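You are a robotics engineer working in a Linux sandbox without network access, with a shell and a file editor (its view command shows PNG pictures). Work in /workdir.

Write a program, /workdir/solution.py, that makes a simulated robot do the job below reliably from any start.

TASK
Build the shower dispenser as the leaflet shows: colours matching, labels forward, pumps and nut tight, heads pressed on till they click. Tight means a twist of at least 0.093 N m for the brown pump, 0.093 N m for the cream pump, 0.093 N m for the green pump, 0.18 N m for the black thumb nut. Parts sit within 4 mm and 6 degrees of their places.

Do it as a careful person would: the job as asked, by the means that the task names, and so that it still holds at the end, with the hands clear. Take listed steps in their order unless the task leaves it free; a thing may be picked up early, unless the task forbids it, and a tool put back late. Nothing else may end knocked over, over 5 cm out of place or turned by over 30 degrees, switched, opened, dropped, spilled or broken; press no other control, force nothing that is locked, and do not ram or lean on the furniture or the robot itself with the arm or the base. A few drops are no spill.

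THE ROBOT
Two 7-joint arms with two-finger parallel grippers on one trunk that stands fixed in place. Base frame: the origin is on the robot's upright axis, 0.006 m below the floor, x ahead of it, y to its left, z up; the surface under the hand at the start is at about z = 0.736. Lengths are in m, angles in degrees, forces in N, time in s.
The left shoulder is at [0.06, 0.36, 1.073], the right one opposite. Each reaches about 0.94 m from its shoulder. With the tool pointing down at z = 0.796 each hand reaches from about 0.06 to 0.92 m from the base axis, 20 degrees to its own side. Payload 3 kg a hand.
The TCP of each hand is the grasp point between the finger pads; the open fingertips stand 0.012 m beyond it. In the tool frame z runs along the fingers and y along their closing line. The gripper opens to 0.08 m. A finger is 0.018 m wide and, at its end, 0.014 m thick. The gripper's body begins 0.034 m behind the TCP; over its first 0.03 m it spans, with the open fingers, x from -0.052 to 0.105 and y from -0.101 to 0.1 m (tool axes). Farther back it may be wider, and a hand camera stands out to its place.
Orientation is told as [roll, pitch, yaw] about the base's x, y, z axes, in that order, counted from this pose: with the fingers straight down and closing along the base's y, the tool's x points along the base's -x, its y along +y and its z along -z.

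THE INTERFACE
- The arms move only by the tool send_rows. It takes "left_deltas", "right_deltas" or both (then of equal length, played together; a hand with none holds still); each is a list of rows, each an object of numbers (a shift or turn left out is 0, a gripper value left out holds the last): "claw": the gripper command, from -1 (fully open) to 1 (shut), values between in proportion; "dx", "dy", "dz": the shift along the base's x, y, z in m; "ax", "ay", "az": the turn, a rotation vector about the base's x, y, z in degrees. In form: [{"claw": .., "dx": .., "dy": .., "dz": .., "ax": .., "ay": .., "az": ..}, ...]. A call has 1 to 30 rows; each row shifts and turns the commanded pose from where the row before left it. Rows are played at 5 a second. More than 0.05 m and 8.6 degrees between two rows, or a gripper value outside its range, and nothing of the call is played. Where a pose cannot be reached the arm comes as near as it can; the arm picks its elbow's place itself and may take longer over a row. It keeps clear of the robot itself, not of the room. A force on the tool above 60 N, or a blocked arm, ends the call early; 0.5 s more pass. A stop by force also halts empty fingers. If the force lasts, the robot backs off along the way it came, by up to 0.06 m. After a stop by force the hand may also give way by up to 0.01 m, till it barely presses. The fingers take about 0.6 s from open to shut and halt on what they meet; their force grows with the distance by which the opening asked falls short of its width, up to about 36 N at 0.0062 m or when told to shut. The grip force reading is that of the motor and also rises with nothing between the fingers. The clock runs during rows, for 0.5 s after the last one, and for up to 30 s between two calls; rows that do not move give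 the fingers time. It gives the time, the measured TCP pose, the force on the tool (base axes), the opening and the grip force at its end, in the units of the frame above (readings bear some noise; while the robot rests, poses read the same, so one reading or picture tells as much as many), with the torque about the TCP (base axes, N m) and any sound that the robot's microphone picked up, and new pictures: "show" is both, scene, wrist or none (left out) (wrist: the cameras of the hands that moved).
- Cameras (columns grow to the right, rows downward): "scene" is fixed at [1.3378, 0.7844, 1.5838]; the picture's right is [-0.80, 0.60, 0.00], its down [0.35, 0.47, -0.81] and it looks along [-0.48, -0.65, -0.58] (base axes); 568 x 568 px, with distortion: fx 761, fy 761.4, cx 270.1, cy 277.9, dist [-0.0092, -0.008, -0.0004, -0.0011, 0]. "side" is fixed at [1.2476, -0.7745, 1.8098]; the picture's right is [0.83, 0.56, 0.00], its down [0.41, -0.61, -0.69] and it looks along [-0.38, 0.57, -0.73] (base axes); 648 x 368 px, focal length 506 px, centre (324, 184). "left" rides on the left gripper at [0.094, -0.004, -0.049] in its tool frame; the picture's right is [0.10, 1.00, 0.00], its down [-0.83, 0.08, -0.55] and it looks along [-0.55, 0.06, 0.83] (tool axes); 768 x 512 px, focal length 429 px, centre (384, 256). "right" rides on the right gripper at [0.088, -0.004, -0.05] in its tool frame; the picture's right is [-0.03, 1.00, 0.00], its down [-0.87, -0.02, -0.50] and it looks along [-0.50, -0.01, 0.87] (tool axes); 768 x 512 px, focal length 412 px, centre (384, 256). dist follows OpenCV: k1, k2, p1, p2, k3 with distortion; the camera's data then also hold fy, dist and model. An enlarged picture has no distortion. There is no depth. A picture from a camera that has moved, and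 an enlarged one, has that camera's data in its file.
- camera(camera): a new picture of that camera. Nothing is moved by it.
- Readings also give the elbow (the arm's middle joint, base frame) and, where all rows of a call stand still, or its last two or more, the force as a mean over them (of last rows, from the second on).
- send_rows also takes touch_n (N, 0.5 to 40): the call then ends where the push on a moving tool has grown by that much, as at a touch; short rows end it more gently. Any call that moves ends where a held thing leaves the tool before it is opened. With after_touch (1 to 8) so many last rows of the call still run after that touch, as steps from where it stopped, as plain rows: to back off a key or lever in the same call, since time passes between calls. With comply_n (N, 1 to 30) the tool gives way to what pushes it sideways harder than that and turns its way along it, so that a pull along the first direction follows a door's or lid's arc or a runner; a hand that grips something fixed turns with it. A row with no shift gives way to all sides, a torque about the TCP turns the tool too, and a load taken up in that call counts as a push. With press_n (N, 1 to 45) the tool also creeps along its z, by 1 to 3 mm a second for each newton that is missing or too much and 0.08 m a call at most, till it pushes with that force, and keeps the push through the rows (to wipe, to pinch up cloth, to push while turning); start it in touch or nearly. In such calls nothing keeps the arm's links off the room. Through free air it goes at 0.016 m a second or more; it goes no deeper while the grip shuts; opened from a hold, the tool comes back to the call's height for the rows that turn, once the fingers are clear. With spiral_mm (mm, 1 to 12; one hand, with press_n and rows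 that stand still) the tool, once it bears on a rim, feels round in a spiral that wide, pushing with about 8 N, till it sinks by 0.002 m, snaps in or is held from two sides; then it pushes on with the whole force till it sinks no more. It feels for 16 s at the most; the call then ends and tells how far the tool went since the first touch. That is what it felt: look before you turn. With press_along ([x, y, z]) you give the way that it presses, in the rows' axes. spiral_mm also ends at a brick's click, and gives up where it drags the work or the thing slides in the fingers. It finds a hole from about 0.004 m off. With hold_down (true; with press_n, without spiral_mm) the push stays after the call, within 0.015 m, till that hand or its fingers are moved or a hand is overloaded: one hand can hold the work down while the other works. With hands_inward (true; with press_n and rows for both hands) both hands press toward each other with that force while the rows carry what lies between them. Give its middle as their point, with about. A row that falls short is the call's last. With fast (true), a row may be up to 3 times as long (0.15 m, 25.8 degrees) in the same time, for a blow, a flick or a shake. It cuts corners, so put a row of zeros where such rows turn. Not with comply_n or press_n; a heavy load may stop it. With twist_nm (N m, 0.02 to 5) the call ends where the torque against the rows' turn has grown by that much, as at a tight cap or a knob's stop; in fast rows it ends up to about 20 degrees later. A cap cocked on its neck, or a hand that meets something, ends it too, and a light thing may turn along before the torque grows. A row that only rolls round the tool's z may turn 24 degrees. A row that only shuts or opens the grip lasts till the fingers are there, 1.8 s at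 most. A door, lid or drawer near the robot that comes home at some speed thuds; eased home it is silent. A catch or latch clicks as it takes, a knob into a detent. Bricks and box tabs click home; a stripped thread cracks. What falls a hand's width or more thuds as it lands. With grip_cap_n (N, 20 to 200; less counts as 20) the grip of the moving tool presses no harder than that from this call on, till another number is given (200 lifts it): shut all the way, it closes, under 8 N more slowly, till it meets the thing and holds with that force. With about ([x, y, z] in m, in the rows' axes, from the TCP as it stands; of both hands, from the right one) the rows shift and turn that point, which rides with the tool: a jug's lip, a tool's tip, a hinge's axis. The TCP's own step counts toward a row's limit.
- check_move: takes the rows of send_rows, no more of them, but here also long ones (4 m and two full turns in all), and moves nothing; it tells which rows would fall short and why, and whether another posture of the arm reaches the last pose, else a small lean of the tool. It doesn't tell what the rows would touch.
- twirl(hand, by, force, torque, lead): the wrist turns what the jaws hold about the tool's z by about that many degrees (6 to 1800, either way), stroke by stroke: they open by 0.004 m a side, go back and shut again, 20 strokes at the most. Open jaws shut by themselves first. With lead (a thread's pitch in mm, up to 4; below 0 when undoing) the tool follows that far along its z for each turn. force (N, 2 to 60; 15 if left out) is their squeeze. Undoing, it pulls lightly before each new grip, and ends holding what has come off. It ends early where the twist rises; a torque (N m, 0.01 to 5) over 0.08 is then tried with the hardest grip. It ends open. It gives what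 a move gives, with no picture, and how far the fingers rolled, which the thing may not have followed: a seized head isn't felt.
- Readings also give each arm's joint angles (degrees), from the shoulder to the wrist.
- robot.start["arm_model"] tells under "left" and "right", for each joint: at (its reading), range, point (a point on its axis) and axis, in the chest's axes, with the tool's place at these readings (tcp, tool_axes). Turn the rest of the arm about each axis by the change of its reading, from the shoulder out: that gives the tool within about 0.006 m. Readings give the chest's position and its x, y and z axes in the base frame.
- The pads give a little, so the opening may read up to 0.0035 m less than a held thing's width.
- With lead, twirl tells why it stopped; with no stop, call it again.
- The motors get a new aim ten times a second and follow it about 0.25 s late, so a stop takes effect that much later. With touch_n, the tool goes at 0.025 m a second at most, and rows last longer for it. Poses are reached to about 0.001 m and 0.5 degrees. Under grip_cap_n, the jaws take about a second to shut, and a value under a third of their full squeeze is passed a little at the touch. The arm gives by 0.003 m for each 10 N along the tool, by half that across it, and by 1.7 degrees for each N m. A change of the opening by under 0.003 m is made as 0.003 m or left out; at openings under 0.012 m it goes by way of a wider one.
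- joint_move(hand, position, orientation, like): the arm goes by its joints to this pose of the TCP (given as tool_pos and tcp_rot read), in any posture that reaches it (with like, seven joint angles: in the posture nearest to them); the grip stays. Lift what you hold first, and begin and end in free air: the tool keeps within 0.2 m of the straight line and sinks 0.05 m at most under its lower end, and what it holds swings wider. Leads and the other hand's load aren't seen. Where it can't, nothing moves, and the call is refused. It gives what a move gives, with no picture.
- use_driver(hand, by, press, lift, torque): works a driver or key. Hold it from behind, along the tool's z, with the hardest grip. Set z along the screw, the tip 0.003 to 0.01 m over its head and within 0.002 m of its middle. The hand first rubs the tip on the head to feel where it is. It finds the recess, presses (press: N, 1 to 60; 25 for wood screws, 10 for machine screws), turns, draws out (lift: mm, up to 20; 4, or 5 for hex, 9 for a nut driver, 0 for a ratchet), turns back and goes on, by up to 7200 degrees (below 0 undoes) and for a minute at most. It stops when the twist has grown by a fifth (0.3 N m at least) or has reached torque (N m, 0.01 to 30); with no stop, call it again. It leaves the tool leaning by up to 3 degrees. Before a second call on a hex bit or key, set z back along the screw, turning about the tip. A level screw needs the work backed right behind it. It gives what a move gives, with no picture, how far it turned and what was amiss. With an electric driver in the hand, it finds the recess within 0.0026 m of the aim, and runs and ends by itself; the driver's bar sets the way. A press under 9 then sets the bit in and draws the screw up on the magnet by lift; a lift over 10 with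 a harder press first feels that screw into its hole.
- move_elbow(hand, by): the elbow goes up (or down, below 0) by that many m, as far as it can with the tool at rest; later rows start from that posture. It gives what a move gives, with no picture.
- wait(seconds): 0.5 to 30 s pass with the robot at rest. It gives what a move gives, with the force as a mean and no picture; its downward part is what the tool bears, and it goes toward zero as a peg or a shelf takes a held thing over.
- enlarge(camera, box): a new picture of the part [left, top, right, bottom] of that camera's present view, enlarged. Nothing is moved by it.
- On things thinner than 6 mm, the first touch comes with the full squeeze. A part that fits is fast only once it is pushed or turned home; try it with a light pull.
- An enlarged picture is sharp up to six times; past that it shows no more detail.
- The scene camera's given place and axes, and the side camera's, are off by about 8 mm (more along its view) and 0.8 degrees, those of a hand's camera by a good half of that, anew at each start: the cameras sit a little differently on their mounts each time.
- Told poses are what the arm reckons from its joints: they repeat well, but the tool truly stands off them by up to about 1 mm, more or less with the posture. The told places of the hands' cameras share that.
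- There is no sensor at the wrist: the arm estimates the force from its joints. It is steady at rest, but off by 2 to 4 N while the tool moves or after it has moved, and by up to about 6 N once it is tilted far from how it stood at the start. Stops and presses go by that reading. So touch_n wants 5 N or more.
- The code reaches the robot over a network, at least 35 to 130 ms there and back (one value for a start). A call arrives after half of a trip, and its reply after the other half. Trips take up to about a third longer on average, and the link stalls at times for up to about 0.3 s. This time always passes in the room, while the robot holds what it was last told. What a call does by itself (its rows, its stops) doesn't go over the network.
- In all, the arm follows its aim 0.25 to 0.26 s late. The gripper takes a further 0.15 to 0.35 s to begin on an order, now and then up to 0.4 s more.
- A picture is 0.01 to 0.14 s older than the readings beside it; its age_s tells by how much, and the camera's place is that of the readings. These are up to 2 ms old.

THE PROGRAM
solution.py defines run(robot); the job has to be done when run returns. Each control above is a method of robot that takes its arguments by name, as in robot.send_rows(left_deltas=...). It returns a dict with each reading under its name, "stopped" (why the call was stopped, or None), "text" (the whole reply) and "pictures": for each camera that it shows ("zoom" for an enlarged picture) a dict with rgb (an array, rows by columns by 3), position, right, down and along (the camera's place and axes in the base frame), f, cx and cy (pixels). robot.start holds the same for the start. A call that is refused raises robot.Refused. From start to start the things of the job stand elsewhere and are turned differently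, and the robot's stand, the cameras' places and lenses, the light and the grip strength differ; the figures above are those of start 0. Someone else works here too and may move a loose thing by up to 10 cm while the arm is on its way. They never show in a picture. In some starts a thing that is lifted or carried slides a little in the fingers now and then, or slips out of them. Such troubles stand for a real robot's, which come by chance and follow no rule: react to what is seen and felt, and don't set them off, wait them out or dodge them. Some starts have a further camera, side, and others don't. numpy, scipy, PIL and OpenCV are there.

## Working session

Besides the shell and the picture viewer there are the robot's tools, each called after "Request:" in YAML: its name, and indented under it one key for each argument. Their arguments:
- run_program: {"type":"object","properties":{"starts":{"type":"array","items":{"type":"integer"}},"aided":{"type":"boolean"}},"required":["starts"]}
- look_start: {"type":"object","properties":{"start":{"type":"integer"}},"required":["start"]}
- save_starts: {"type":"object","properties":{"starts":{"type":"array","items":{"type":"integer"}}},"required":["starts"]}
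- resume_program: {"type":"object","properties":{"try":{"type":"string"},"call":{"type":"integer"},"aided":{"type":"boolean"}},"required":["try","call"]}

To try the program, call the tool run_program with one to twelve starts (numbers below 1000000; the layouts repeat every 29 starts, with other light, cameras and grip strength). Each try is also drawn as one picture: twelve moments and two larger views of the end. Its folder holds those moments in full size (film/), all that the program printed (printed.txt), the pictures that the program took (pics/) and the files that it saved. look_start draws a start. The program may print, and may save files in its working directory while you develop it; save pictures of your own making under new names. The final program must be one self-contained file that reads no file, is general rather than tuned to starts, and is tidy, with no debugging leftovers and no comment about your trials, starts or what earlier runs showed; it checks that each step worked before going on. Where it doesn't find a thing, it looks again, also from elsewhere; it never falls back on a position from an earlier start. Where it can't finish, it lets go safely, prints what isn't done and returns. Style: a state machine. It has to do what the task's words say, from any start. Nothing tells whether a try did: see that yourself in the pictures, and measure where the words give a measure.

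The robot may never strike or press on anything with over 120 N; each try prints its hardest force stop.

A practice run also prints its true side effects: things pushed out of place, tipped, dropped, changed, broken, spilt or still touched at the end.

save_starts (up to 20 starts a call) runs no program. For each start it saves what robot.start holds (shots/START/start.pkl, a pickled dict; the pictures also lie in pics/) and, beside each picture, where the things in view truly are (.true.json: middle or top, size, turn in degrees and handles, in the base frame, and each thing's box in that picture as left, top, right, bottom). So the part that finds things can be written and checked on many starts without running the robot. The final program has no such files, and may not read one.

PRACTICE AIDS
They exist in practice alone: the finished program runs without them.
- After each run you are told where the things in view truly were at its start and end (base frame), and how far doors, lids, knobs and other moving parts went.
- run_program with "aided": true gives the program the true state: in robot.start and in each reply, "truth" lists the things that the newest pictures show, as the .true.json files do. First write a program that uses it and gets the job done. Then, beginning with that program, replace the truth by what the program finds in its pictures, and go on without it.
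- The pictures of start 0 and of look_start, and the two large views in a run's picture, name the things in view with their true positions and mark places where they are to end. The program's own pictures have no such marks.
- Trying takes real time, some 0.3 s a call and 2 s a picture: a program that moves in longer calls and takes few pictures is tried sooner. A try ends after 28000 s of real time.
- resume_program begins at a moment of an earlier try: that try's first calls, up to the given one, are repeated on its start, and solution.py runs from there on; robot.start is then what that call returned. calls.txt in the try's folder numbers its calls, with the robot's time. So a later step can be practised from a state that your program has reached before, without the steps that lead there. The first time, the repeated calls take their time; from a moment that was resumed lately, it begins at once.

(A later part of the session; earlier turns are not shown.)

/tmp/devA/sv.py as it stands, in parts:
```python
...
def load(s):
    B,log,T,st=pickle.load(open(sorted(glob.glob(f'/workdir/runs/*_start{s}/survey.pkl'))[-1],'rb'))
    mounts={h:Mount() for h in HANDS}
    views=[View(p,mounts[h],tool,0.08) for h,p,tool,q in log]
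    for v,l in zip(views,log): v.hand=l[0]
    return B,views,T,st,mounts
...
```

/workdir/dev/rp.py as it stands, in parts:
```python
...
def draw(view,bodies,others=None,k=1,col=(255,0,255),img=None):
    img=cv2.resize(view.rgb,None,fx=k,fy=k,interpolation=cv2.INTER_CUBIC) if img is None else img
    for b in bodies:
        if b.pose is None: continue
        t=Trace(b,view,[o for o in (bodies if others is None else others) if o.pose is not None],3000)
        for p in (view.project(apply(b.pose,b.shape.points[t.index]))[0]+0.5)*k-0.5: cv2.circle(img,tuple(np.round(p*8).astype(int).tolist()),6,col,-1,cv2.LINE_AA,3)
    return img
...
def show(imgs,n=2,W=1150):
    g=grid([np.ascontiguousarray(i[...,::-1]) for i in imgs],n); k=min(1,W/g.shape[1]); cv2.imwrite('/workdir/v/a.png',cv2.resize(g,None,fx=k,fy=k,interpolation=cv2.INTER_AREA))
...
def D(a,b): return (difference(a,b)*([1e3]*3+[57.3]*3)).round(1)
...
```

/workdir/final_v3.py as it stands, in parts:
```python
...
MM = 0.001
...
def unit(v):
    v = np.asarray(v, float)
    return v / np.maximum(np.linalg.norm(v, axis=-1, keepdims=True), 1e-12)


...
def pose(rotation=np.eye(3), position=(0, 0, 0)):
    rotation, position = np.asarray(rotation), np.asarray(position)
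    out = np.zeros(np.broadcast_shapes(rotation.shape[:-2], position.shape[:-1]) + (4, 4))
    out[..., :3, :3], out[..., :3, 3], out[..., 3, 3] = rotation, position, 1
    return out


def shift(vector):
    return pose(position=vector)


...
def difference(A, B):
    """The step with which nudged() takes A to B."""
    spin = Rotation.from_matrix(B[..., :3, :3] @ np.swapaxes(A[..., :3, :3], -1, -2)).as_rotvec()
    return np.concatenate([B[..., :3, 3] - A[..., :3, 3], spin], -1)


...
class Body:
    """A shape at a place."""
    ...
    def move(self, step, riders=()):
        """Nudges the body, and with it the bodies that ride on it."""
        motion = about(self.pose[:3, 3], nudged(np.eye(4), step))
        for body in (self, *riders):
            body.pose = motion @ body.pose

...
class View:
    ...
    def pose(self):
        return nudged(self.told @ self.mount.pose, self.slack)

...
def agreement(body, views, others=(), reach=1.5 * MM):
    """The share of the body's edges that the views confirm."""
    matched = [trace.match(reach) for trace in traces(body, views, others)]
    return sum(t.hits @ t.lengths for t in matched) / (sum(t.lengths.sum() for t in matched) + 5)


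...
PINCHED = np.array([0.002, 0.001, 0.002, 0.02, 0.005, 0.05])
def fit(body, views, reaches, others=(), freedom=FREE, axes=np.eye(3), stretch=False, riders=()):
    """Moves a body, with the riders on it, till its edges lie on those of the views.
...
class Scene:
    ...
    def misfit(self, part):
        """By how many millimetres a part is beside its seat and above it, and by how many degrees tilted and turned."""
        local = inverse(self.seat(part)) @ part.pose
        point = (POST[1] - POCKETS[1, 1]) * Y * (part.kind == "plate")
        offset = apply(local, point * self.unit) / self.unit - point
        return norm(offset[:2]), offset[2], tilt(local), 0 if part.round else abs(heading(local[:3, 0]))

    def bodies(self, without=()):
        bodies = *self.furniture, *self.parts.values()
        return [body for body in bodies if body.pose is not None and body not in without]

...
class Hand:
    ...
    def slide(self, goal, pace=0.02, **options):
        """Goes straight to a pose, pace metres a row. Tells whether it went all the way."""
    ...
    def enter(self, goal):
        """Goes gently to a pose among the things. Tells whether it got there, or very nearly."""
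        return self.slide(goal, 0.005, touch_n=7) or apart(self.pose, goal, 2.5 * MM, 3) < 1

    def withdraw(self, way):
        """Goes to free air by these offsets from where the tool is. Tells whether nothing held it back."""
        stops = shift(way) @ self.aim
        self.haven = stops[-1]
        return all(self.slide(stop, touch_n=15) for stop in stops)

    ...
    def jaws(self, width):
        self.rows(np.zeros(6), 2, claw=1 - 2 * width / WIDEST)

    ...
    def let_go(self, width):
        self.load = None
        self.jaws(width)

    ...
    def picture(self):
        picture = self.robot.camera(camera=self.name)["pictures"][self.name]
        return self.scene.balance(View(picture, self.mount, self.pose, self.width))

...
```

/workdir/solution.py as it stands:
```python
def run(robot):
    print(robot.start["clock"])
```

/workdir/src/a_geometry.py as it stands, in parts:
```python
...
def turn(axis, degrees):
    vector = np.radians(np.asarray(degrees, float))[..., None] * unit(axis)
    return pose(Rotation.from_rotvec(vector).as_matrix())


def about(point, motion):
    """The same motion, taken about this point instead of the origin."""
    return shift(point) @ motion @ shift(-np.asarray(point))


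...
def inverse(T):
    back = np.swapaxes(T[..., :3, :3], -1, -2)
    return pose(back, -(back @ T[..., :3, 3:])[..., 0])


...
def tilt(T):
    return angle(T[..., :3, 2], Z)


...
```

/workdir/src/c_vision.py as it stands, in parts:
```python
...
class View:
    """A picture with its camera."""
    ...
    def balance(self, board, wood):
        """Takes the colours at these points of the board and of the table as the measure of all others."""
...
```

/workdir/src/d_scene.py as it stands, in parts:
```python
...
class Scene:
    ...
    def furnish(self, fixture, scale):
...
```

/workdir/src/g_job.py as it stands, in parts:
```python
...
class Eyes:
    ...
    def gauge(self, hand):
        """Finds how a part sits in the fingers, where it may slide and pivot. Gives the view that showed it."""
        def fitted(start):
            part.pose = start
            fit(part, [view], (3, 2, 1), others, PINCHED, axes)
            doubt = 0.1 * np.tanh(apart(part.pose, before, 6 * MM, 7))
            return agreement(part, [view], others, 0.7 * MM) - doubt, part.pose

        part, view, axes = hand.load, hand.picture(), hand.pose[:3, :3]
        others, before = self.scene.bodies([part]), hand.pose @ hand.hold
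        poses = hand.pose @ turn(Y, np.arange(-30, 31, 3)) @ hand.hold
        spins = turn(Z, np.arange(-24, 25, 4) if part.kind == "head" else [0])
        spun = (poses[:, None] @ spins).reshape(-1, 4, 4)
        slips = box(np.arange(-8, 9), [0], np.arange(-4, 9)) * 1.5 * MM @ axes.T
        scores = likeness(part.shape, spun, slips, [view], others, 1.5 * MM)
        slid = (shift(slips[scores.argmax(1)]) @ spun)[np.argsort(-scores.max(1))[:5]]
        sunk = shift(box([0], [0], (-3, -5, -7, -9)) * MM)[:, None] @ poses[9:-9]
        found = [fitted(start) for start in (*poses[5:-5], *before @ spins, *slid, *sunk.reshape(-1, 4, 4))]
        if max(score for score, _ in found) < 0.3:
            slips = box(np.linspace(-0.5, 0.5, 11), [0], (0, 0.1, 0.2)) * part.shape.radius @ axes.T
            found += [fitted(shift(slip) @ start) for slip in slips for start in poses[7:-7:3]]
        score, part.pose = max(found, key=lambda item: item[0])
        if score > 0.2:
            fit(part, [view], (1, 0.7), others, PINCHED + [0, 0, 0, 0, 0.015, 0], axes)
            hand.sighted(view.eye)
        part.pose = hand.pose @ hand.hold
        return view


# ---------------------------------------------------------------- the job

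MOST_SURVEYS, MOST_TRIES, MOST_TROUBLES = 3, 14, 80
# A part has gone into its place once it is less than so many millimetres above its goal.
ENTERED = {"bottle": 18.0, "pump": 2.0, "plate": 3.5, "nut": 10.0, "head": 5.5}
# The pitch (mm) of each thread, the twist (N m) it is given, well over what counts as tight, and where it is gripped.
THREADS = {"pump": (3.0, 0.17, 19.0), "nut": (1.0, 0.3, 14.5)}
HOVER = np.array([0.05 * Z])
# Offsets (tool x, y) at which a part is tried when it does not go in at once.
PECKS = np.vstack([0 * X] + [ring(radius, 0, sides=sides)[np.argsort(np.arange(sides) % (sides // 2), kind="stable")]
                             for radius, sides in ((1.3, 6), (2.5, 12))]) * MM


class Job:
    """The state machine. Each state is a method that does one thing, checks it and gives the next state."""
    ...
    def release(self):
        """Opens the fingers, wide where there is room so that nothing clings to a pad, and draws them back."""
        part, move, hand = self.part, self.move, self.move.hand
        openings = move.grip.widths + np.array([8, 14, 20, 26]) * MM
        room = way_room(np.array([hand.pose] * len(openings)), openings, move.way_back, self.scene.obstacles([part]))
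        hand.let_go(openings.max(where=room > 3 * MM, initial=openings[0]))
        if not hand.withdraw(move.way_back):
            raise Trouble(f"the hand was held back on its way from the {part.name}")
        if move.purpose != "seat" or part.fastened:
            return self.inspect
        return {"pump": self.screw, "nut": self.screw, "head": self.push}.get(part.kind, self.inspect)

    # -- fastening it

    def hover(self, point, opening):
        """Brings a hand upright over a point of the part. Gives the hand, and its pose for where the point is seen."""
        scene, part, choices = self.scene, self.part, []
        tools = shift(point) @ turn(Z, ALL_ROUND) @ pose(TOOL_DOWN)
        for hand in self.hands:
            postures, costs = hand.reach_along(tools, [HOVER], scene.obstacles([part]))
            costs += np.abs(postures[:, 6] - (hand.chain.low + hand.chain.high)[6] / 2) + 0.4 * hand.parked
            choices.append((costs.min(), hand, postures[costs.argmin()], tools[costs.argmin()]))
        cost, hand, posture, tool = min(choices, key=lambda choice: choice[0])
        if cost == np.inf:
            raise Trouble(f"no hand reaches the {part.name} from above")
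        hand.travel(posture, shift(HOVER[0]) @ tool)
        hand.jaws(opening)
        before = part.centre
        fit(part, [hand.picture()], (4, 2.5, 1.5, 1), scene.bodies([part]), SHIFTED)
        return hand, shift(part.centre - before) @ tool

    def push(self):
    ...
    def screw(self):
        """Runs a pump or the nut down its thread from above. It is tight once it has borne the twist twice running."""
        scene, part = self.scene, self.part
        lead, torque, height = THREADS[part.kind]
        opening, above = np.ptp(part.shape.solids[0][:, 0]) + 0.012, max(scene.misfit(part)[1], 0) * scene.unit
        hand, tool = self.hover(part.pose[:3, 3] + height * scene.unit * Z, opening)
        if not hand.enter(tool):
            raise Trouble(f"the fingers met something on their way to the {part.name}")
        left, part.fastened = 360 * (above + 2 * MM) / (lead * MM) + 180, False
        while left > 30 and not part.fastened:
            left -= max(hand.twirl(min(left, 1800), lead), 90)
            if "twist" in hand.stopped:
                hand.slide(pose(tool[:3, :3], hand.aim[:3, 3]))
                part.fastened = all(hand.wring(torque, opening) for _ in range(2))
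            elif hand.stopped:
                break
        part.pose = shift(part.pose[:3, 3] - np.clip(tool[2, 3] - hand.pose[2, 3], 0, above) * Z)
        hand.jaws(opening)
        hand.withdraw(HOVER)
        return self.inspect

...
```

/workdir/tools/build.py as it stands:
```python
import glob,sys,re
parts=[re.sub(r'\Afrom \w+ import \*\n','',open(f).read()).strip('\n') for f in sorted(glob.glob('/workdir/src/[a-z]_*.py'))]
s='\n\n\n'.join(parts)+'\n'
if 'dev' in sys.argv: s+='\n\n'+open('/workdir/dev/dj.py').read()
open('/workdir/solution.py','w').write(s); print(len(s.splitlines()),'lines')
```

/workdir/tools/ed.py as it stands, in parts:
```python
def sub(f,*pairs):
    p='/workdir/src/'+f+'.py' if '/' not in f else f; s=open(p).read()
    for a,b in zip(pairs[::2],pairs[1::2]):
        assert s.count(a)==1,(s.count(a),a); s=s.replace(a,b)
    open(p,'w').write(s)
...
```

```bash
cd /workdir && cp final_v3.py solution.py; sed -n 1,215p src/f_plan.py
```

```text
from e_arm import *
# ---------------------------------------------------------------- planning

ANY_LEAN = np.arange(-170, 181, 10)
LEAST_GAP, GRAZE = 0.6 * MM, -3 * MM  # the gap that a move leaves, and the overlap that is risked as a last resort
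RAKE_OPENING, STEP_IN = 8 * MM, np.array([0.04 * Z])
EASING = 0.037  # how far the leaflet or the board's end is slid where it is in the way
# How high over its seat a part starts its way down, and how far the tool may lean from its axis then.
RISE = {"bottle": 0.055, "pump": 0.085, "plate": 0.045, "nut": 0.032, "head": 0.036}
SEAT_LEAN = {"bottle": 25, "pump": 100, "plate": 22, "nut": 7, "head": 13}


def hold(point, width, cost, closings=ALL_ROUND, leans=ANY_LEAN, backs=(3,), rolls=(0,), cants=(0,)):
    """Ways to take a part at a point (mm, degrees). The tool is turned round the part's axis, canted towards one
    finger, leant round its closing line, rolled round its own axis, and kept so far back."""
    closing, lean, back, roll, cant = np.array(list(itertools.product(closings, leans, backs, rolls, cants)), float).T
    poses = turn(Z, closing) @ turn(X, cant) @ turn(Y, lean) @ pose(TOOL_DOWN) @ turn(Z, roll)
    return np.array(point), poses @ shift(np.outer(-back * MM, Z)), width, cost + 0.03 * np.abs(back - backs[0])


HOLDS = {
    "bottle": [hold((0, 0, MOUTH), 21.6, 0, leans=(0, -10, 10, -20, 20), backs=(2, 4)),
               hold((0, 0, SHOULDER), 45, 0.5, SQUARE, np.arange(-30, 31, 10), (-8, 0)),
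               *(hold((0, 0, z), 45, cost, SQUARE, np.arange(-130, 131, 10), (4, 14, 22))
                 for z, cost in ((25, 1), (42, 0.7), (60, 0.7)))],
    "pump": [hold((0, 0, COLLAR / 2), 29.7, 0, backs=(2, 5)),
             hold((0, 0, 13), 29.7, 0.3, leans=np.arange(-50, 51, 10), backs=[5]),
             *(hold((0, 0, COLLAR / 2), width, cost, leans=(-90, 90), backs=[back], rolls=(-roll, roll))
               for roll, width, back, cost in ((90, COLLAR, 20, 1.5), (70, 24.5, 20, 2.5), (50, 29, 20, 2.5),
                                               (20, 33, 9, 1.5))),
             *(hold((0, 0, z), width, cost) for z, width, cost in
               ((29, 13.1, 1.2), (37, 6.3, 1.2), (42, 6.3, 1.5), (-12, 11.3, 0.8), (-16, 11.3, 1.2),
                (-38, 3.8, 2), (-50, 3.8, 2.3), (-62, 3.8, 2.6)))],
    "plate": [*(hold((x, LIP_Y, LIP), 2, (x / 55) ** 2, (0, 180), np.arange(-40, 41, 5), (0, 1, 2, 3))
                for x in (0, -31, 31, -55, 55)),
              *(hold((x, LIP_Y, LIP), 2, SLIDING_ONLY, (0, 180), np.arange(-45, 46, 5), (2, 6), cants=(0, -15, 15))
                for x in (-85, 85))],
    "nut": [hold((0, 0, 9.6), 23.2, 0, backs=(4, 6)), hold((0, 0, 13), 23.2, 0.3, backs=(4, 6)),
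            hold((0, 0, 13), 23.2, 1.2, leans=np.arange(-50, 51, 5), backs=[10]),
            hold((0, 0, 6.5), 23.2, 0.6, leans=np.arange(130, 231, 10), backs=(5, 7, 9))],
    "head": [*(hold((0, 0, z), 24.1, cost, backs=(5, 2, 7)) for z, cost in ((HEAD / 2, 0), (14, 0.3), (3, 0.6))),
             hold((0, 0, 14), 24.1, 1.2, leans=np.arange(-50, 51, 5), backs=[10]),
             hold((0, 0, HEAD / 2), 28, 2, backs=[7], cants=(-22, 22)),
             hold((0, 0, HEAD / 2), 29, 3.5, backs=(5, 9), cants=(-45, 45, -68, 68)),
             hold((0, -25, 14), 6.3, 1.5, (90, 270), backs=(2, 5)),
             hold((0, -13.5, 10), 51, 1.2, (0, 180, -12, 12, 168, 192), backs=(3, 7), cants=(0, -22, 22))],
}


@dataclass
class Grips:
    """Poses of the tool in a part's own frame, each with its width and cost."""
    poses: np.ndarray
    widths: np.ndarray
    costs: np.ndarray

    def __getitem__(self, index):
        return Grips(self.poses[index], self.widths[index], self.costs[index])

    @property
    def leans(self):
        return angle(self.poses[..., :3, 2], -Z)


@dataclass
class Move:
    """One way to take a part and set it down. entry is the tool's pose in the part's frame before the fingers shut.
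    The ways are offsets of the tool from where it grips or lets go."""
    hand: Hand
    grip: Grips
    cost: float
    pick_posture: np.ndarray
    entry: np.ndarray = None
    opening: float = 0.0
    way_in: np.ndarray = None
    way_out: np.ndarray = None
    purpose: str = None
    goal: np.ndarray = None
    way_down: np.ndarray = None
    way_back: np.ndarray = None
    place_posture: np.ndarray = None


@cache
def grips_of(kind, shape, scale):
    found = [(shift(point * scale) @ poses, np.full(len(poses), width * scale), costs)
             for point, poses, width, costs in HOLDS[kind]]
    grips = Grips(*map(np.concatenate, zip(*found)))
    return grips[tool_room(grips.poses, grips.widths + 2 * MM, Obstacles(shape.skin)) > LEAST_GAP]


@cache
def rakes(depth):
    """Tool poses for pushing along x: the lowest so many metres of the fingers are just behind and above the origin."""
    leans = np.concatenate([turn(Y, np.arange(-48, 49, 12)), turn(X, (-24, -12, 12, 24))])
    turns = (turn(Z, SQUARE)[:, None] @ leans @ pose(TOOL_DOWN)).reshape(-1, 4, 4)
    fingers = np.vstack(pads(RAKE_OPENING))
    x, y, z = np.moveaxis(apply(turns, fingers[:, :3]) + np.outer(fingers[:, 3], X - Z), -1, 0)
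    low = z < z.min(1, keepdims=True) + depth
    return shift(-np.c_[x.max(1, where=low, initial=-1), y.mean(1, where=low), z.min(1)]) @ turns


def way_room(tools, widths, ways, obstacles):
    """The least gap that the gripper leaves on a way from each pose."""
    room, widths = np.full(len(tools), Obstacles.FAR), np.broadcast_to(widths, len(tools))
    for offset in along(ways):
        hopeful = room > LEAST_GAP
        moved = (shift(offset) @ tools)[hopeful]
        room[hopeful] = np.minimum(room[hopeful], tool_room(moved, widths[hopeful], obstacles))
    return room


def ways_back(tools, widths, obstacles):
    """For each pose, a clear way between it and free air for the open gripper, and the gap on that way."""
    back = -tools[:, :3, 2]
    ways, room = np.zeros((len(tools), 1, 3)), np.zeros(len(tools))
    for direction in (back, back * 0 + Z, unit(back * [1, 1, 0.15])):
        todo = room <= LEAST_GAP
        ways[todo, 0] = 0.05 * direction[todo]
        room[todo] = way_room(tools[todo], np.broadcast_to(widths, len(tools))[todo], ways[todo], obstacles)
    return ways, room


def tightness(room):
    return np.where(room > LEAST_GAP, 1.5 * np.exp(-room / (2.5 * MM)), np.inf)


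def stroke(hands, tools, costs, opening, way, obstacles):
    """The cheapest move that sets the tool down at one of these poses and takes it along a way; or None."""
    keep = np.flatnonzero(way_room(tools, opening, np.vstack([way, way[-1] + STEP_IN]), obstacles) > 1.5 * MM)
    keep, moves = keep[np.argsort(costs[keep])[:100]], []
    for hand in hands:
        above, strain = hand.reach_along(tools[keep], [STEP_IN, way], obstacles)
        moves += [Move(hand, None, cost, posture, tool, opening, STEP_IN, way)
                  for tool, cost, posture in zip(tools[keep], costs[keep] + strain, above) if cost < np.inf]
    return min(moves, key=lambda move: move.cost, default=None)


class Planner:
    """Finds a hand, a grip and clear ways to bring one part nearer to its seat."""

    def __init__(self, scene, hands, part, place=None, others=None, hasty=False):
        self.scene, self.hands, self.part = scene, hands, part
        self.others = others or scene.obstacles(without=[part])
        self.holder = next((hand for hand in hands if hand.load is part and place is None), None)
        self.builder = min(hands, key=lambda hand: norm(hand.chain.points[0] - scene.seat(part)[:3, 3]))
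        self.place, self.hasty = part.pose if place is None else place, hasty
        if part.round and 20 < tilt(self.place) < 160 and not self.holder:
            self.place = frame(self.place[:3, 2], Z, self.place[:3, 3])

    def supposing(self, place):
        """A planner that tries only the plain ways of taking the part, from another place."""
        return Planner(self.scene, self.hands, self.part, place, self.others, hasty=True)

    # -- taking the part

    @cached_property
    def everything(self):
        return Obstacles(np.vstack([self.others.points, apply(self.place, self.part.shape.skin)]), self.scene.ground)

    def gaps_along(self, place, way):
        skin = apply(place, self.part.shape.rough_skin)
        return self.scene.clearance(skin + along(way, 0.006)[:, None], [self.part])

    def exits(self):
        """Ways on which the part itself comes free."""
        if tilt(self.place) < 25 and self.place[2, 3] > self.scene.ground(self.place[:3, 3]) + 5 * MM \
                and self.scene.holds(self.place[:3, 3]):
            return [np.outer([0.01, RISE[self.part.kind]], unit(self.place[:3, 2] + Z))]
        ways = [np.array([0.01 * Z, 0.06 * Z])]
        if self.hasty:
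            return ways
        ways += [np.array([0.01 * (Z + side), 0.05 * (Z + side)]) for side in 0.6 * compass(ALL_ROUND[::3])]
        ways += [np.array([0.004 * Z + 0.002 * side, 0.02 * Z + length * side])
                 for length in (0.06, 0.12) for side in compass(ALL_ROUND[::2])]
        exits = []
        for way in ways:
            gaps = self.gaps_along(self.place, np.vstack([way, way[-1] + 0.06 * Z]))
            if gaps.min() > min(gaps[0], 0) - 0.5 * MM and gaps[-3:].min() > 5 * MM and gaps[5:].min() > MM:
                exits.append((norm(way[-1, :2]) - 8 * gaps.mean(), way))
        return [way for _, way in sorted(exits, key=lambda item: item[0])[:12]]

    @cached_property
    def picks(self):
        """The first halves of all moves, the cheapest first."""
        if self.holder:
            grip = Grips(inverse(self.holder.hold), self.holder.width + 2 * MM, self.holder.grip.costs)
            return [Move(self.holder, grip, 0.0, self.holder.posture)]
        grips = grips_of(self.part.kind, self.part.shape, self.scene.unit)
        grips = grips[grips.costs < (1 if self.hasty else SLIDING_ONLY)]
        grips = grips[angle((self.place @ grips.poses)[:, :3, 2], -Z) < 72]
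        grips = grips[tool_room(self.place @ grips.poses, grips.widths + 5 * MM, self.others) > LEAST_GAP]
        tools, count = self.place @ grips.poses, len(grips.costs)
        costs, openings, ways_in = np.full(count, np.inf), np.zeros(count), np.zeros((count, 1, 3))
        for spare, extra in ((0.012, 0), (0.005, 0.8)):
            todo = np.isinf(costs)
            openings[todo] = grips.widths[todo] + spare
            ways_in[todo], room = ways_back(tools[todo], openings[todo], self.everything)
            costs[todo] = tightness(room) + extra
        ways_out, squeeze = np.zeros((count, 2, 3)), np.full(count, np.inf)
        for rank, way in enumerate(self.exits()):
            todo = np.flatnonzero(np.isfinite(costs) & (squeeze > 0.1 + 0.03 * rank))
            cost = tightness(way_room(tools[todo], grips.widths[todo], way, self.others)) + 0.03 * rank
            better = cost < squeeze[todo]
            ways_out[todo[better]], squeeze[todo[better]] = way, cost[better]
        costs = np.maximum(costs, squeeze) + grips.costs + self.scene.dread(tools)
        costs += (angle(tools[:, :3, 2], -Z) / 70) ** 2
        keep, picks = np.flatnonzero(np.isfinite(costs)), []
        for hand in self.hands:
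            above, strain = hand.reach_along(tools[keep], [ways_in[keep], ways_out[keep]], self.others)
            picks += [Move(hand, grips[k], cost, posture, grips.poses[k], openings[k], ways_in[k], ways_out[k])
                      for k, cost, posture in zip(keep, costs[keep] + strain, above) if cost < np.inf]
        return sorted(picks, key=lambda pick: pick.cost)

    @property
```

```bash
cd /workdir && grep -n "^def \|^class \|    def " src/a_geometry.py | head -70; cat dev/un.py; cat dev/rp.py | head -50; ls runs/069_start5009/pics runs/065_start5012/pics runs/066_start5012/pics runs/067_start5012/pics runs/068_start5012/pics; cat runs/069_start5009/printed.txt runs/06[5-8]_start5012/printed.txt | cut -c1-200
```

```text
29:def unit(v):
34:def norm(v):
38:def angle(a, b):
43:def pose(rotation=np.eye(3), position=(0, 0, 0)):
50:def shift(vector):
54:def turn(axis, degrees):
59:def about(point, motion):
64:def swing(a, b):
70:def frame(z, y, position=(0, 0, 0)):
76:def inverse(T):
81:def apply(T, points):
88:def nudged(T, step):
94:def difference(A, B):
100:def apart(A, B, metres, degrees):
105:def line(A, B, metres, degrees):
112:def along(ways, step=0.012):
120:def tilt(T):
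124:def heading(direction):
128:def compass(degrees):
133:def wrap(degrees, period=360):
139:def box(xs, ys, zs):
143:def ring(radius, z, x=0.0, y=0.0, sides=32):
147:def lathe(profile, x=0.0, y=0.0, sides=32):
151:def oblong(half_x, half_y, z, radius=0.0, x=0.0, y=0.0):
160:def thinned(points, grain):
164:class Shape:
171:    def __init__(self, solids, marks=(), scale=1.0, spacing=2.0, grain=2.5):
185:    def _add_solid(self, corners):
199:    def _sample_edges(self, edges, spacing):
216:    def skin(self):
227:    def rough_skin(self):
230:    def outline(self, eyes):
235:    def hides(self, points, eye, swell=0.0):
254:class Body:
257:    def __init__(self, shape, place=None):
261:    def middle(self):
264:    def move(self, step, riders=()):
270:    def hides(self, points, eye, swell=0.0):
276:    def clearances(self, points, most):
"""offline reconstruction of an unaided run (needs shots/START/start.pkl)"""
from rp import *
import json
class Un:
    Refused=KeyError
    def __init__(s,name):
        s.dir=d=sorted(glob.glob(f'/workdir/runs/*{name}'))[-1]; s.start=pickle.load(open(f'/workdir/shots/{d.split("start")[-1]}/start.pkl','rb'))
        files=sorted((f for f in glob.glob(d+'/pics/*.png') if not f.split('/')[-1].startswith('000_')),key=lambda f:int(f.split('/')[-1].split('_')[0]))
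        s.calls=[int(l.split()[0]) for l in open(d+'/calls.txt') if l.split()[3]=='camera']; s.files=dict(zip(s.calls,files)); s.j=j=Job(s); S=j.scene
        board=find_board([View(p) for p in s.start['pictures'].values()]); vs=[s.view(n) for n in s.calls[:12]]
        S.furnish(*find_fixture(board,vs[:8])); vs=[S.balance(v) for v in vs]
        S.leaflet,S.basket=find_leaflet(S.table,vs),find_basket(S.table,vs)
        for p in S.parts.values(): S.find(p,vs)
    def view(s,n,width=0.05):
        f=s.files[n]; p=json.load(open(f[:-3]+'json')); p['rgb']=cv2.imread(f)[...,::-1]; h=s.j.hands['right' in f.split('/')[-1]]
        v=View(p,h.mount,View(p).told@inverse(h.lens),width); v.hand=h
        return s.j.scene.balance(v)
"""offline replay of a dev run's snapshots and pictures"""
import sys,pickle,glob,time; sys.path[:0]=['/workdir/src','/workdir/tools']
import numpy; numpy.set_printoptions(suppress=True,legacy='1.25',linewidth=200)
from g_job import *
from common import grid
TN={'bottle':'dispenser bottle','pump':'pump','head':'pump head'}
def tname(p): return {'plate':'lock plate','nut':'black thumb nut'}.get(p.kind) or f'{p.colour} {TN[p.kind]}'
class Run:
    def __init__(s,name):
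        s.dir=sorted(glob.glob(f'/workdir/runs/*{name}'))[-1]; s.start,s.snaps,s.shots=pickle.load(open(s.dir+'/snaps.pkl','rb')); s.Refused=KeyError
        s.files=sorted((f for f in glob.glob(s.dir+'/pics/*.png') if not f.split('/')[-1].startswith('000_')),key=lambda f:int(f.split('/')[-1].split('_')[0])); s.j=None
    def job(s,k):
        d=s.snaps[k][1]
        if s.j is None:
            s.j=j=Job(s); S=j.scene; S.furnish(Body(None,d['fix']),d['unit']/MM)
            S.leaflet,S.basket,*_=[Body(Shape([c/MM for c in so],spacing=8,grain=5),p) for so,p in d['furn']]+[None]
        j=s.j; S=j.scene; S.fixture.pose,S.holder.pose,S.table,S.order,S.mishaps=d['fix'],d['holder'],d['table'],d['order'],list(d['mishaps'])
        for key,p in S.parts.items(): p.__dict__.update(d['parts'][key])
        for h,e in zip(j.hands,d['hands']):
            h.mount.__dict__.update(e['mount']); h.illusion=e.get('illusion'); h.pose,h.aim,h.posture,h.width,h.hold=(e[a] for a in('pose','aim','posture','width','hold')); h.grip=e['grip'] and Grips(**e['grip']); h.load=e['load'] and S.parts[e['load']]
        j.part=d['part'] and S.parts[d['part']]
        return j
    def views(s,k):
        j=s.job(max(k,1)); out=[]
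        for f,sh in zip(s.files,s.shots):
            if sh['k']==k:
                T=sh['told']; h=j.hands[HANDS.index(sh['hand'])]
                v=View(dict(rgb=cv2.imread(f)[...,::-1],f=sh['f'],cx=384,cy=256,right=T[:3,0],down=T[:3,1],along=T[:3,2],position=T[:3,3]),h.mount,sh['tool'],sh['width']); v.truth=sh['truth']; v.hand=h
                out.append(j.scene.balance(v))
        return out
def draw(view,bodies,others=None,k=1,col=(255,0,255),img=None):
    img=cv2.resize(view.rgb,None,fx=k,fy=k,interpolation=cv2.INTER_CUBIC) if img is None else img
    for b in bodies:
        if b.pose is None: continue
        t=Trace(b,view,[o for o in (bodies if others is None else others) if o.pose is not None],3000)
        for p in (view.project(apply(b.pose,b.shape.points[t.index]))[0]+0.5)*k-0.5: cv2.circle(img,tuple(np.round(p*8).astype(int).tolist()),6,col,-1,cv2.LINE_AA,3)
    return img
def crop(img,view,point,half,k=1):
    c=np.clip(view.project(point)[0],half,view.size-half).astype(int)*k; return img[c[1]-half*k:c[1]+half*k,c[0]-half*k:c[0]+half*k]
def show(imgs,n=2,W=1150):
    g=grid([np.ascontiguousarray(i[...,::-1]) for i in imgs],n); k=min(1,W/g.shape[1]); cv2.imwrite('/workdir/v/a.png',cv2.resize(g,None,fx=k,fy=k,interpolation=cv2.INTER_AREA))
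def err(p,v): t=v.truth[tname(p)]; return ((p.middle-t['centre'])/MM).round(1),round(wrap(heading(p.pose[:3,0])-t['yaw']),1),tilt(p.pose).round(1),t.get('tilt')
def D(a,b): return (difference(a,b)*([1e3]*3+[57.3]*3)).round(1)
if __name__=='__main__':
    R=Run(sys.argv[1]); out=[]
    for k in map(int,sys.argv[2:]):
        vs=R.views(k); j=R.job(min(k+1,len(R.snaps)-1))
        for v in vs:
            if v.hand.load: v.hand.load.pose=v.tool@v.hand.hold
            out.append(draw(v,j.scene.bodies()))
runs/065_start5012/pics:
331_left.json
331_left.png
333_left.json
333_left.png
338_left.json
338_left.png
344_left.json
344_left.png

runs/066_start5012/pics:
332_left.json
332_left.png
335_left.json
335_left.png
338_left.json
338_left.png

runs/067_start5012/pics:
333_left.json
333_left.png
335_left.json
335_left.png
337_left.json
337_left.png
339_left.json
339_left.png
341_left.json
341_left.png

runs/068_start5012/pics:
333_left.json
333_left.png
335_left.json
335_left.png
337_left.json
337_left.png

runs/069_start5009/pics:
827_left.json
827_left.png
829_left.json
829_left.png
834_left.json
834_left.png
839_left.json
839_left.png
start left [0.6765 0.0666 0.8231] [ -0.1   0.  -60.2] F [1.2, -0.6, -0.3] T [0.05, 0.12, 0.11] w 0.0518 g 0.1  
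{'dz': 12} None {} [0.6764 0.0668 0.8347] [ -0.1   0.  -60.2] F [1.9, -1.6, -2.1] T [-0.09, 0.26, -0.13] w 0.0518 g 0.1  
{'dz': -12} None {'touch_n': 7} [0.6765 0.0668 0.823 ] [ -0.1   0.  -60.2] F [1.0, -0.3, -1.2] T [-0.1, 0.17, 0.07] w 0.0518 g 0.1  
{'dz': -3} None {'touch_n': 8} [0.6767 0.0669 0.8199] [ -0.1   0.  -60.2] F [-0.1, 0.5, -0.8] T [-0.29, -0.1, 0.06] w 0.0518 g 0.1  
{'dz': 3} None {} [0.6767 0.0671 0.8223] [ -0.1   0.  -60.2] F [0.5, 0.5, -1.5] T [-0.15, 0.12, -0.01] w 0.0518 g 0.1  
{'dz': 12} None {} [0.6764 0.0671 0.8344] [ -0.1   0.  -60.2] F [1.5, 0.2, -1.2] T [-0.2, 0.07, 0.04] w 0.0518 g 0.1  
{'dz': -12} None {'touch_n': 7} [0.6768 0.0668 0.8228] [ -0.1   0.  -60.2] F [1.3, -0.2, -0.1] T [-0.21, 0.12, 0.11] w 0.0518 g 0.1  
{'dz': -5} None {'touch_n': 8} [0.6767 0.0664 0.8185] [ -0.1   0.  -60.2] F [1.3, -0.9, -0.1] T [-0.09, 0.04, 0.11] w 0.0518 g 0.1  
{'dz': 5} None {} [0.6768 0.0667 0.8225] [ -0.1   0.  -60.2] F [2.0, -1.0, -1.5] T [-0.06, 0.2, 0.07] w 0.0518 g 0.1  
{'dz': 12} None {} [0.6766 0.0668 0.8352] [ -0.1   0.  -60.2] F [2.3, 0.2, 0.0] T [-0.13, 0.22, -0.09] w 0.0518 g 0.0  
{'dz': -12} None {'touch_n': 7} [0.6767 0.0668 0.8231] [ -0.1   0.  -60.2] F [1.2, 0.4, 0.4] T [-0.28, 0.1, 0.04] w 0.0518 g 0.0  
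start left [0.7131 0.1519 0.8497] [ -0.5  -0.1 -69.6] F [-5.1, 1.3, 1.3] T [-0.12, -0.3, -0.13] w 0.0406 g 0.1  
{'dz': 50} None {} [0.7142 0.1523 0.8998] [ -0.5  -0.2 -69.5] F [-2.6, 0.6, -1.0] T [-0.3, -0.16, -0.12] w 0.0409 g 0.1  
{'dz': -50} None {'touch_n': 7} [0.7135 0.1525 0.876 ] [ -0.5  -0.1 -69.5] F [-1.9, -0.5, -0.8] T [0.05, -0.14, -0.38] w 0.0412 g 2.0 stopped in row 6 (left hand): the force on the tool changed by as 
{} 0 {} [0.7138 0.1525 0.8771] [ -0.5  -0.2 -69.5] F [-1.7, -0.4, -0.8] T [0.04, -0.15, -0.47] w 0.0394 g 46.8  
{} 0.0406 {} [0.7138 0.1525 0.8772] [ -0.5  -0.2 -69.5] F [-1.9, -0.5, -0.4] T [0.06, -0.14, -0.49] w 0.0406 g 0.3  
{'dz': 50} None {} [0.7139 0.1523 0.9268] [ -0.5  -0.2 -69.5] F [-1.0, 0.6, -1.8] T [-0.03, -0.05, 0.0] w 0.0406 g 0.1  
{'dz': -50} None {'touch_n': 7} [0.7146 0.1524 0.877 ] [ -0.5  -0.1 -69.5] F [-1.6, -0.1, 2.1] T [-0.02, -0.17, -0.01] w 0.0406 g 0.0  
{'dz': -4} None {} [0.7143 0.1525 0.8732] [ -0.5  -0.2 -69.5] F [-1.8, -0.3, 2.2] T [0.03, -0.21, -0.13] w 0.0406 g 0.2  
{'dz': 4} None {} [0.7143 0.1525 0.8772] [ -0.5  -0.1 -69.5] F [-1.3, 0.2, 0.9] T [0.03, 0.01, -0.14] w 0.0406 g 0.0  
{'dz': 50} None {} [0.7136 0.1523 0.9276] [ -0.5  -0.2 -69.5] F [0.3, 1.2, -0.2] T [-0.09, -0.09, -0.19] w 0.0406 g 0.0  
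{'dz': -50} None {'touch_n': 7} [0.7144 0.1526 0.8769] [ -0.5  -0.1 -69.5] F [-0.4, 2.5, 2.7] T [-0.19, -0.04, -0.11] w 0.0406 g 0.0  
start left [0.7131 0.1519 0.8497] [ -0.5  -0.1 -69.6] F [-5.1, 1.3, 1.3] T [-0.12, -0.3, -0.13] w 0.0406 g 0.1  
{} 0 {} [0.7146 0.1523 0.8497] [ -0.5  -0.1 -69.6] F [-2.8, 2.5, 0.9] T [-0.36, -0.31, -0.12] w 0.0282 g 47.2  
{} 0.0406 {} [0.7145 0.1522 0.8497] [ -0.5  -0.1 -69.6] F [-2.9, 1.7, 0.4] T [-0.29, -0.27, -0.12] w 0.0403 g 0.1  
{} 0 {} [0.7146 0.1522 0.8497] [ -0.5  -0.1 -69.6] F [-2.9, 1.9, 0.7] T [-0.28, -0.26, -0.16] w 0.0282 g 47.6  
{} 0.0406 {} [0.7137 0.1515 0.85  ] [ -0.6   0.  -69.6] F [-5.1, 1.2, 1.2] T [-0.13, -0.06, -0.13] w 0.04 g 0.1  
start left [0.7131 0.1519 0.8497] [ -0.5  -0.1 -69.6] F [-5.1, 1.3, 1.3] T [-0.12, -0.3, -0.13] w 0.0406 g 0.1  
{'dz': -2} None {} [0.7145 0.1528 0.8476] [ -0.4  -0.2 -69.5] F [-3.0, 1.3, 1.2] T [-0.06, -0.24, 0.02] w 0.0409 g 0.1  
{'dz': -2} None {} [0.7143 0.1524 0.8454] [ -0.4  -0.2 -69.5] F [-3.0, 1.6, 1.4] T [-0.17, -0.22, 0.08] w 0.0409 g 0.1  
{'dz': -2} None {} [0.7144 0.1526 0.8433] [ -0.5  -0.2 -69.5] F [-3.2, 0.9, 1.7] T [-0.07, -0.23, -0.07] w 0.0409 g 0.2  
{'dz': -2} None {} [0.7145 0.1525 0.8427] [ -0.4  -0.2 -69.5] F [-3.4, 1.8, 3.8] T [-0.07, -0.26, -0.08] w 0.0409 g 0.1  
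{'dz': 8} None {} [0.7143 0.1527 0.8495] [ -0.4  -0.2 -69.5] F [-3.0, 1.5, -0.3] T [-0.15, -0.31, -0.36] w 0.0409 g 0.1  
start left [0.7131 0.1519 0.8497] [ -0.5  -0.1 -69.6] F [-5.1, 1.3, 1.3] T [-0.12, -0.3, -0.13] w 0.0406 g 0.1  
{'az': -6} None {} [0.714  0.1526 0.85  ] [ -0.3  -0.5 -75.6] F [-1.7, 1.6, 0.0] T [-0.35, -0.15, -0.12] w 0.0409 g 0.0  
{'az': -6} None {} [0.7141 0.1527 0.85  ] [ -0.5  -0.2 -81.5] F [-2.8, 1.4, 1.0] T [-0.27, -0.23, -0.06] w 0.0409 g 0.2  
{'az': -6} None {} [0.714  0.1524 0.85  ] [ -0.5  -0.2 -87.3] F [-2.2, 0.3, 0.9] T [-0.09, -0.21, -0.12] w 0.0409 g 0.0  
```

```bash
cd /workdir && python tools/build.py && cmp solution.py final_v3.py && echo "src unchanged" && cp -r src /tmp/src_v3 && cat > /tmp/e1.py <<'EOF'
from ed import *
sub('g_job.py',
'''        part.pose = hand.pose @ hand.hold
        return view

''',
'''        part.pose = hand.pose @ hand.hold
        return view

    def clings(self, hand, part, width, gone):
        """Whether a part of this width has come along on a pad, while the opened fingers have gone so far from it."""
        def score(offset):
            body = Body(part.shape, shift(offset) @ part.pose)
            fit(body, [view], (3, 2, 1), others, PINCHED, hand.pose[:3, :3])
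            return agreement(body, [view], others, MM)

        view, others = hand.picture(), self.scene.bodies([part])
        at_pads = np.outer((-0.5, 0.5), (hand.width - width) * hand.pose[:3, 1])
        stayed = max(map(score, [0 * Z, *at_pads]))
        came = max(map(score, [*at_pads + gone, *at_pads + gone + 4 * MM * Z]))
        return came > max(stayed, 0.4)

''',
'''HOVER = np.array([0.05 * Z])
''',
'''HOVER, PARTING = np.array([0.05 * Z]), 0.012
''',
'''        """Opens the fingers, wide where there is room so that nothing clings to a pad, and draws them back."""
''',
'''        """Opens the fingers, wide where there is room, and draws them back."""
''',
'''        hand.let_go(openings.max(where=room > 3 * MM, initial=openings[0]))
        if not hand.withdraw(move.way_back):
''',
'''        width = hand.width + MM
        hand.let_go(openings.max(where=room > 3 * MM, initial=openings[0]))
        if not self.leave(hand, width, move.way_back):
''',
'''    # -- fastening it
''',
'''    def leave(self, hand, width, way):
        """Draws the opened fingers back from the part, which is so wide. Where a look after the first stretch shows
        it stuck to a pad, it is stripped off against what it rested on. Tells whether nothing held the hand back."""
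        aim, start = hand.aim, hand.pose
        for depth in np.array([3, 4, 5, 6, 7]) * MM:
            hand.slide(shift(PARTING * unit(way[0])) @ aim, touch_n=15)
            if not self.eyes.clings(hand, self.part, width, difference(start, hand.pose)[:3]):
                break
            print(f"The {self.part.name} sticks to a finger and is stripped off.")
            hand.enter(aim)
            hand.slide(shift(-depth * Z) @ aim, 0.003, touch_n=8)
            hand.slide(aim, touch_n=15)
        return hand.withdraw(way - difference(aim, hand.aim)[:3])

    # -- fastening it
''',
'''        opening, above = np.ptp(part.shape.solids[0][:, 0]) + 0.012, max(scene.misfit(part)[1], 0) * scene.unit
''',
'''        width, above = np.ptp(part.shape.solids[0][:, 0]), max(scene.misfit(part)[1], 0) * scene.unit
        opening = width + 0.012
''',
'''        hand.jaws(opening)
        hand.withdraw(HOVER)
        return self.inspect

    # -- when''',
'''        hand.jaws(opening)
        self.leave(hand, width, HOVER)
        return self.inspect

    # -- when''')
EOF
cat tools/ed.py; cd tools && PYTHONPATH=. python /tmp/e1.py; cd ..; diff /tmp/src_v3/g_job.py src/g_job.py | head -80; ls cache | head -20; ls -t dev | head
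```

```text
2833 lines
src unchanged
def sub(f,*pairs):
    p='/workdir/src/'+f+'.py' if '/' not in f else f; s=open(p).read()
    for a,b in zip(pairs[::2],pairs[1::2]):
        assert s.count(a)==1,(s.count(a),a); s=s.replace(a,b)
    open(p,'w').write(s)
def between(f,a,b,new):
    """replace from marker a up to (not including) marker b"""
    p='/workdir/src/'+f+'.py'; s=open(p).read(); assert s.count(a)==1,(s.count(a),a)
    i=s.index(a); j=s.index(b,i+1) if b else len(s); open(p,'w').write(s[:i]+new+s[j:])
N
cl5009.pkl
cl5012.pkl
fallback_033.py
fix0.pkl
fix1.pkl
fix10.pkl
fix11.pkl
fix12.pkl
fix13.pkl
fix14.pkl
fix15.pkl
fix16.pkl
fix17.pkl
fix18.pkl
fix19.pkl
fix2.pkl
fix20.pkl
fix21.pkl
fix22.pkl
cl.py
t101.py
t100.py
notips.py
ex.py
sc.py
fb2.py
fb.py
lb5.py
dj.pyTraceback (most recent call last):
  File "/tmp/e1.py", line 2, in <module>
    sub('g_job.py',
    ~~~^^^^^^^^^^^^
    '''        part.pose = hand.pose @ hand.hold
    ^^^^^^^^^^^^^^^^^^^^^^^^^^^^^^^^^^^^^^^^^^^^
    ...<66 lines>...
    
    
        # -- when''')
        ^^^^^^^^^^^^^
  File "/workdir/tools/ed.py", line 2, in sub
    p='/workdir/src/'+f+'.py' if '/' not in f else f; s=open(p).read()
                                                        ~~~~^^^
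FileNotFoundError: [Errno 2] No such file or directory: '/workdir/src/g_job.py.py'
```

```bash
cd /workdir && sed -i "s/'g_job.py'/'g_job'/" /tmp/e1.py && cd tools && PYTHONPATH=. python /tmp/e1.py; cd ..; python tools/build.py; awk 'length>120' solution.py; cat dev/t101.py | head -40; cat tools/cv.py; sed -n 283,293p runs/063_start5012/calls.txt | cut -c1-170; sed -n 760,771p runs/063_start5009/calls.txt | cut -c1-170; grep -n "^def pump_shape" -A12 src/b_models.py; grep -n "^def nut_shape" -A8 src/b_models.py
```

```text
2862 lines
from un import *
for st in (5012,5009):
    U=Un(f'063_start{st}'); j=U.j; S=j.scene
    U.view(278 if st==5012 else 765)
    pickle.dump(dict(start=U.start,unit=S.unit,fix=S.fixture.pose,mounts=[dict(h.mount.__dict__) for h in j.hands],parts={k:p.pose for k,p in S.parts.items()}),open(f'/workdir/cache/cl{st}.pkl','wb'))
import glob,sys,cv2,numpy as np,os
sys.path[:0]=['/workdir/tools']
rows=[]
for d in sorted(glob.glob('/workdir/runs/*'))[-int(sys.argv[1]):]:
    fs=sorted(f for f in glob.glob(d+'/pics/*.png') if ('left' in f or 'right' in f) and not f.split('/')[-1].startswith('000'))[-5:]
    I=[cv2.resize(cv2.imread(f),(360,240),interpolation=cv2.INTER_AREA) for f in fs]; I+=[0*I[0]]*(5-len(I)); r=np.hstack(I); cv2.putText(r,d.split('/')[-1],(5,20),0,0.6,(0,0,255),2); rows.append(r)
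cv2.imwrite('/workdir/v/a.png',np.vstack(rows))
283 602.0 s send_rows
284 604.8 s send_rows
285 606.0 s send_rows
286 607.4 s send_rows
287 608.4 s send_rows
288 609.5 s send_rows
289 610.7 s send_rows
290 611.7 s send_rows
291 614.3 s send_rows
292 617.2 s joint_move
293 617.3 s camera
760 1908.2 s joint_move
761 1909.1 s joint_move
762 1910.1 s joint_move
763 1911.0 s joint_move
764 1912.0 s joint_move
765 1912.0 s camera
766 1914.0 s send_rows
767 1917.3 s send_rows
768 1918.7 s send_rows
769 1921.3 s send_rows
770 1922.8 s joint_move
771 1922.9 s camera
67:def pump_shape(scale):
68-    return Shape([lathe([(COLLAR_RADIUS, 0), (COLLAR_RADIUS, COLLAR - 1.2), (COLLAR_RADIUS - 1.2, COLLAR)]),
69-                  lathe([(6.55, COLLAR), (6.55, BOSS_TOP - 0.6), (5.95, BOSS_TOP)], sides=20),
70-                  lathe([(3.15, BOSS_TOP), (3.15, STEM_TOP - 0.5), (2.65, STEM_TOP)], sides=12),
71-                  lathe([(5.65, 0), (5.65, -14.7), (2.2, -24.2)], sides=20),
72-                  lathe([(1.9, -24.2), (1.9, TUBE_END)], sides=12)], [(ring(11.6, 0), -Z)], scale)
73-
74-
75-def head_shape(scale):
76-    cap = lathe([(HEAD_RADIUS - inset, HEAD - drop) for inset, drop in
77-                 [(0, HEAD), (0, 2.65), (0.35, 1.3), (1.3, 0.35), (2.65, 0)]])
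78-    nozzle = [rod((0, -11, 14), (0, -33.1, 13.85), 3.15), rod((0, -32.3, 14.15), (0, -36.6, 10.2), 3.15)]
79-    return Shape([cap] + nozzle, [(ring(3.3, 0, sides=12), -Z)], scale)
82:def nut_shape(scale):
83-    bore = [(ring(2.8, NUT, sides=12), Z), (ring(2.8, 0, sides=12), -Z)]
84-    return Shape([lathe([(NUT_RADIUS, 4.3), (NUT_RADIUS, NUT)]), lathe([(7.5, 0), (7.5, 4.3)])], bore, scale)
85-
86-
87-def plate_shape(scale):
88-    length = (-PLATE_HALF, PLATE_HALF)
89-    marks = []
90-    for z, normal in ((PLATE, Z), (0, -Z)):
```

```bash
cd /workdir && grep -c "def clings" src/g_job.py && cat > dev/t102.py <<'EOF'
from rp import *
import json
class R:
    Refused=KeyError
def setup(st):
    d=pickle.load(open(f'/workdir/cache/cl{st}.pkl','rb')); r=R(); r.start=d['start']; j=Job(r); S=j.scene
    S.furnish(Body(None,d['fix']),d['unit']/MM)
    for h,m in zip(j.hands,d['mounts']): h.mount.__dict__.update(m)
    return j,d
def view(j,f,width):
    p=json.load(open(f[:-3]+'json')); p['rgb']=cv2.imread(f)[...,::-1]; h=j.hands['right' in f.split('/')[-1]]
    v=View(p,h.mount,View(p).told@inverse(h.lens),width); v.hand=h
    return j.scene.balance(v)
def held(j,part,v):
    best=[]
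    for z in range(-24,12,3):
      for yaw in (range(0,360,15) if part.kind=='head' else [0]):
        for flip in ((0,180) if part.kind=='head' else [0]):
          for y in (-1,1):
            part.pose=shift(v.tool[:3,3]+z*MM*Z+y*v.dy*v.tool[:3,1])@turn(Z,yaw)@about(part.core,turn(Y,flip))
            best.append((agreement(part,[v],(),3*MM),part.pose,y))
    best.sort(key=lambda b:-b[0]); out=[]
    for _,p,y in best[:20]:
        part.pose=p; fit(part,[v],(3,2,1),(),(0.002,0.002,0.002,0.05,0.05,0.2)); out.append((agreement(part,[v],(),MM),part.pose,y))
    return max(out,key=lambda b:b[0])
if __name__=='__main__':
  imgs=[]
  for st,key,files,w,w0 in ((5009,('head','green'),sorted(glob.glob('/workdir/runs/069*/pics/*.png')),0.0518,0.0241),(5012,('pump','green'),sorted(glob.glob('/workdir/runs/065*/pics/*.png'))[:2]+sorted(glob.glob('/workdir/runs/067*/pics/*.png'))[-2:],0.0406,0.0297)):
    j,d=setup(st); part=j.scene.parts[key]; vs=[view(j,f,w) for f in files]; w0*=d['unit']/MM
    vs[0].dy=(w-w0)/2; s,p,y=held(j,part,vs[0]); print(st,s,y,D(vs[0].tool,p)[:3],tilt(p))
    part.pose=p; imgs.append(draw(vs[0],[part]))
    part.pose=shift(-y*vs[0].dy*vs[0].tool[:3,1])@p
    if st==5012: part.pose=shift(np.r_[vs[0].tool[:2,3],p[2,3]])
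    d['rest']=part.pose; pickle.dump(d,open(f'/workdir/cache/cl{st}.pkl','wb'))
    for v in vs[1:]:
        h=v.hand; h.pose,h.width=v.tool,w; h.picture=lambda v=v:v
        import g_job
        sc=[]; ag=agreement
        g_job.agreement=lambda *a:sc.append(ag(*a)) or sc[-1]
        t=time.time(); r=j.eyes.clings(h,part,w0,difference(vs[0].tool,v.tool)[:3]); print(r,np.round(sc,2),D(vs[0].tool,v.tool)[:3],round(time.time()-t,2))
        imgs.append(draw(v,[part]))
  show(imgs,4,1500)
EOF
cd dev && OPENBLAS_NUM_THREADS=1 python t102.py
```

```text
1
5009 0.6795102182766878 1 [ 11.8   6.5 -16.7] 0.8393875100019377
True [0.07 0.17 0.27 0.31 0.79 0.32 0.78] [ 0.2  0.3 12.2] 0.07
False [0.1  0.25 0.72 0.17 0.44 0.1  0.32] [ 0.2  0.5 11.6] 0.07
False [0.11 0.26 0.68 0.18 0.44 0.06 0.3 ] [ 0.1 -0.  12.2] 0.07
5012 0.3552286578813556 1 [  5.5   1.8 -16.8] 2.1475819864957417
False [0.11 0.09 0.07 0.1  0.39 0.09 0.17] [ 1.2  0.4 49.8] 0.08
False [0.51 0.1  0.23 0.17 0.17 0.09 0.13] [ 1.5  0.6 -7.1] 0.08
False [0.54 0.13 0.15 0.17 0.16 0.09 0.11] [ 1.1  0.7 -0.5] 0.1
```

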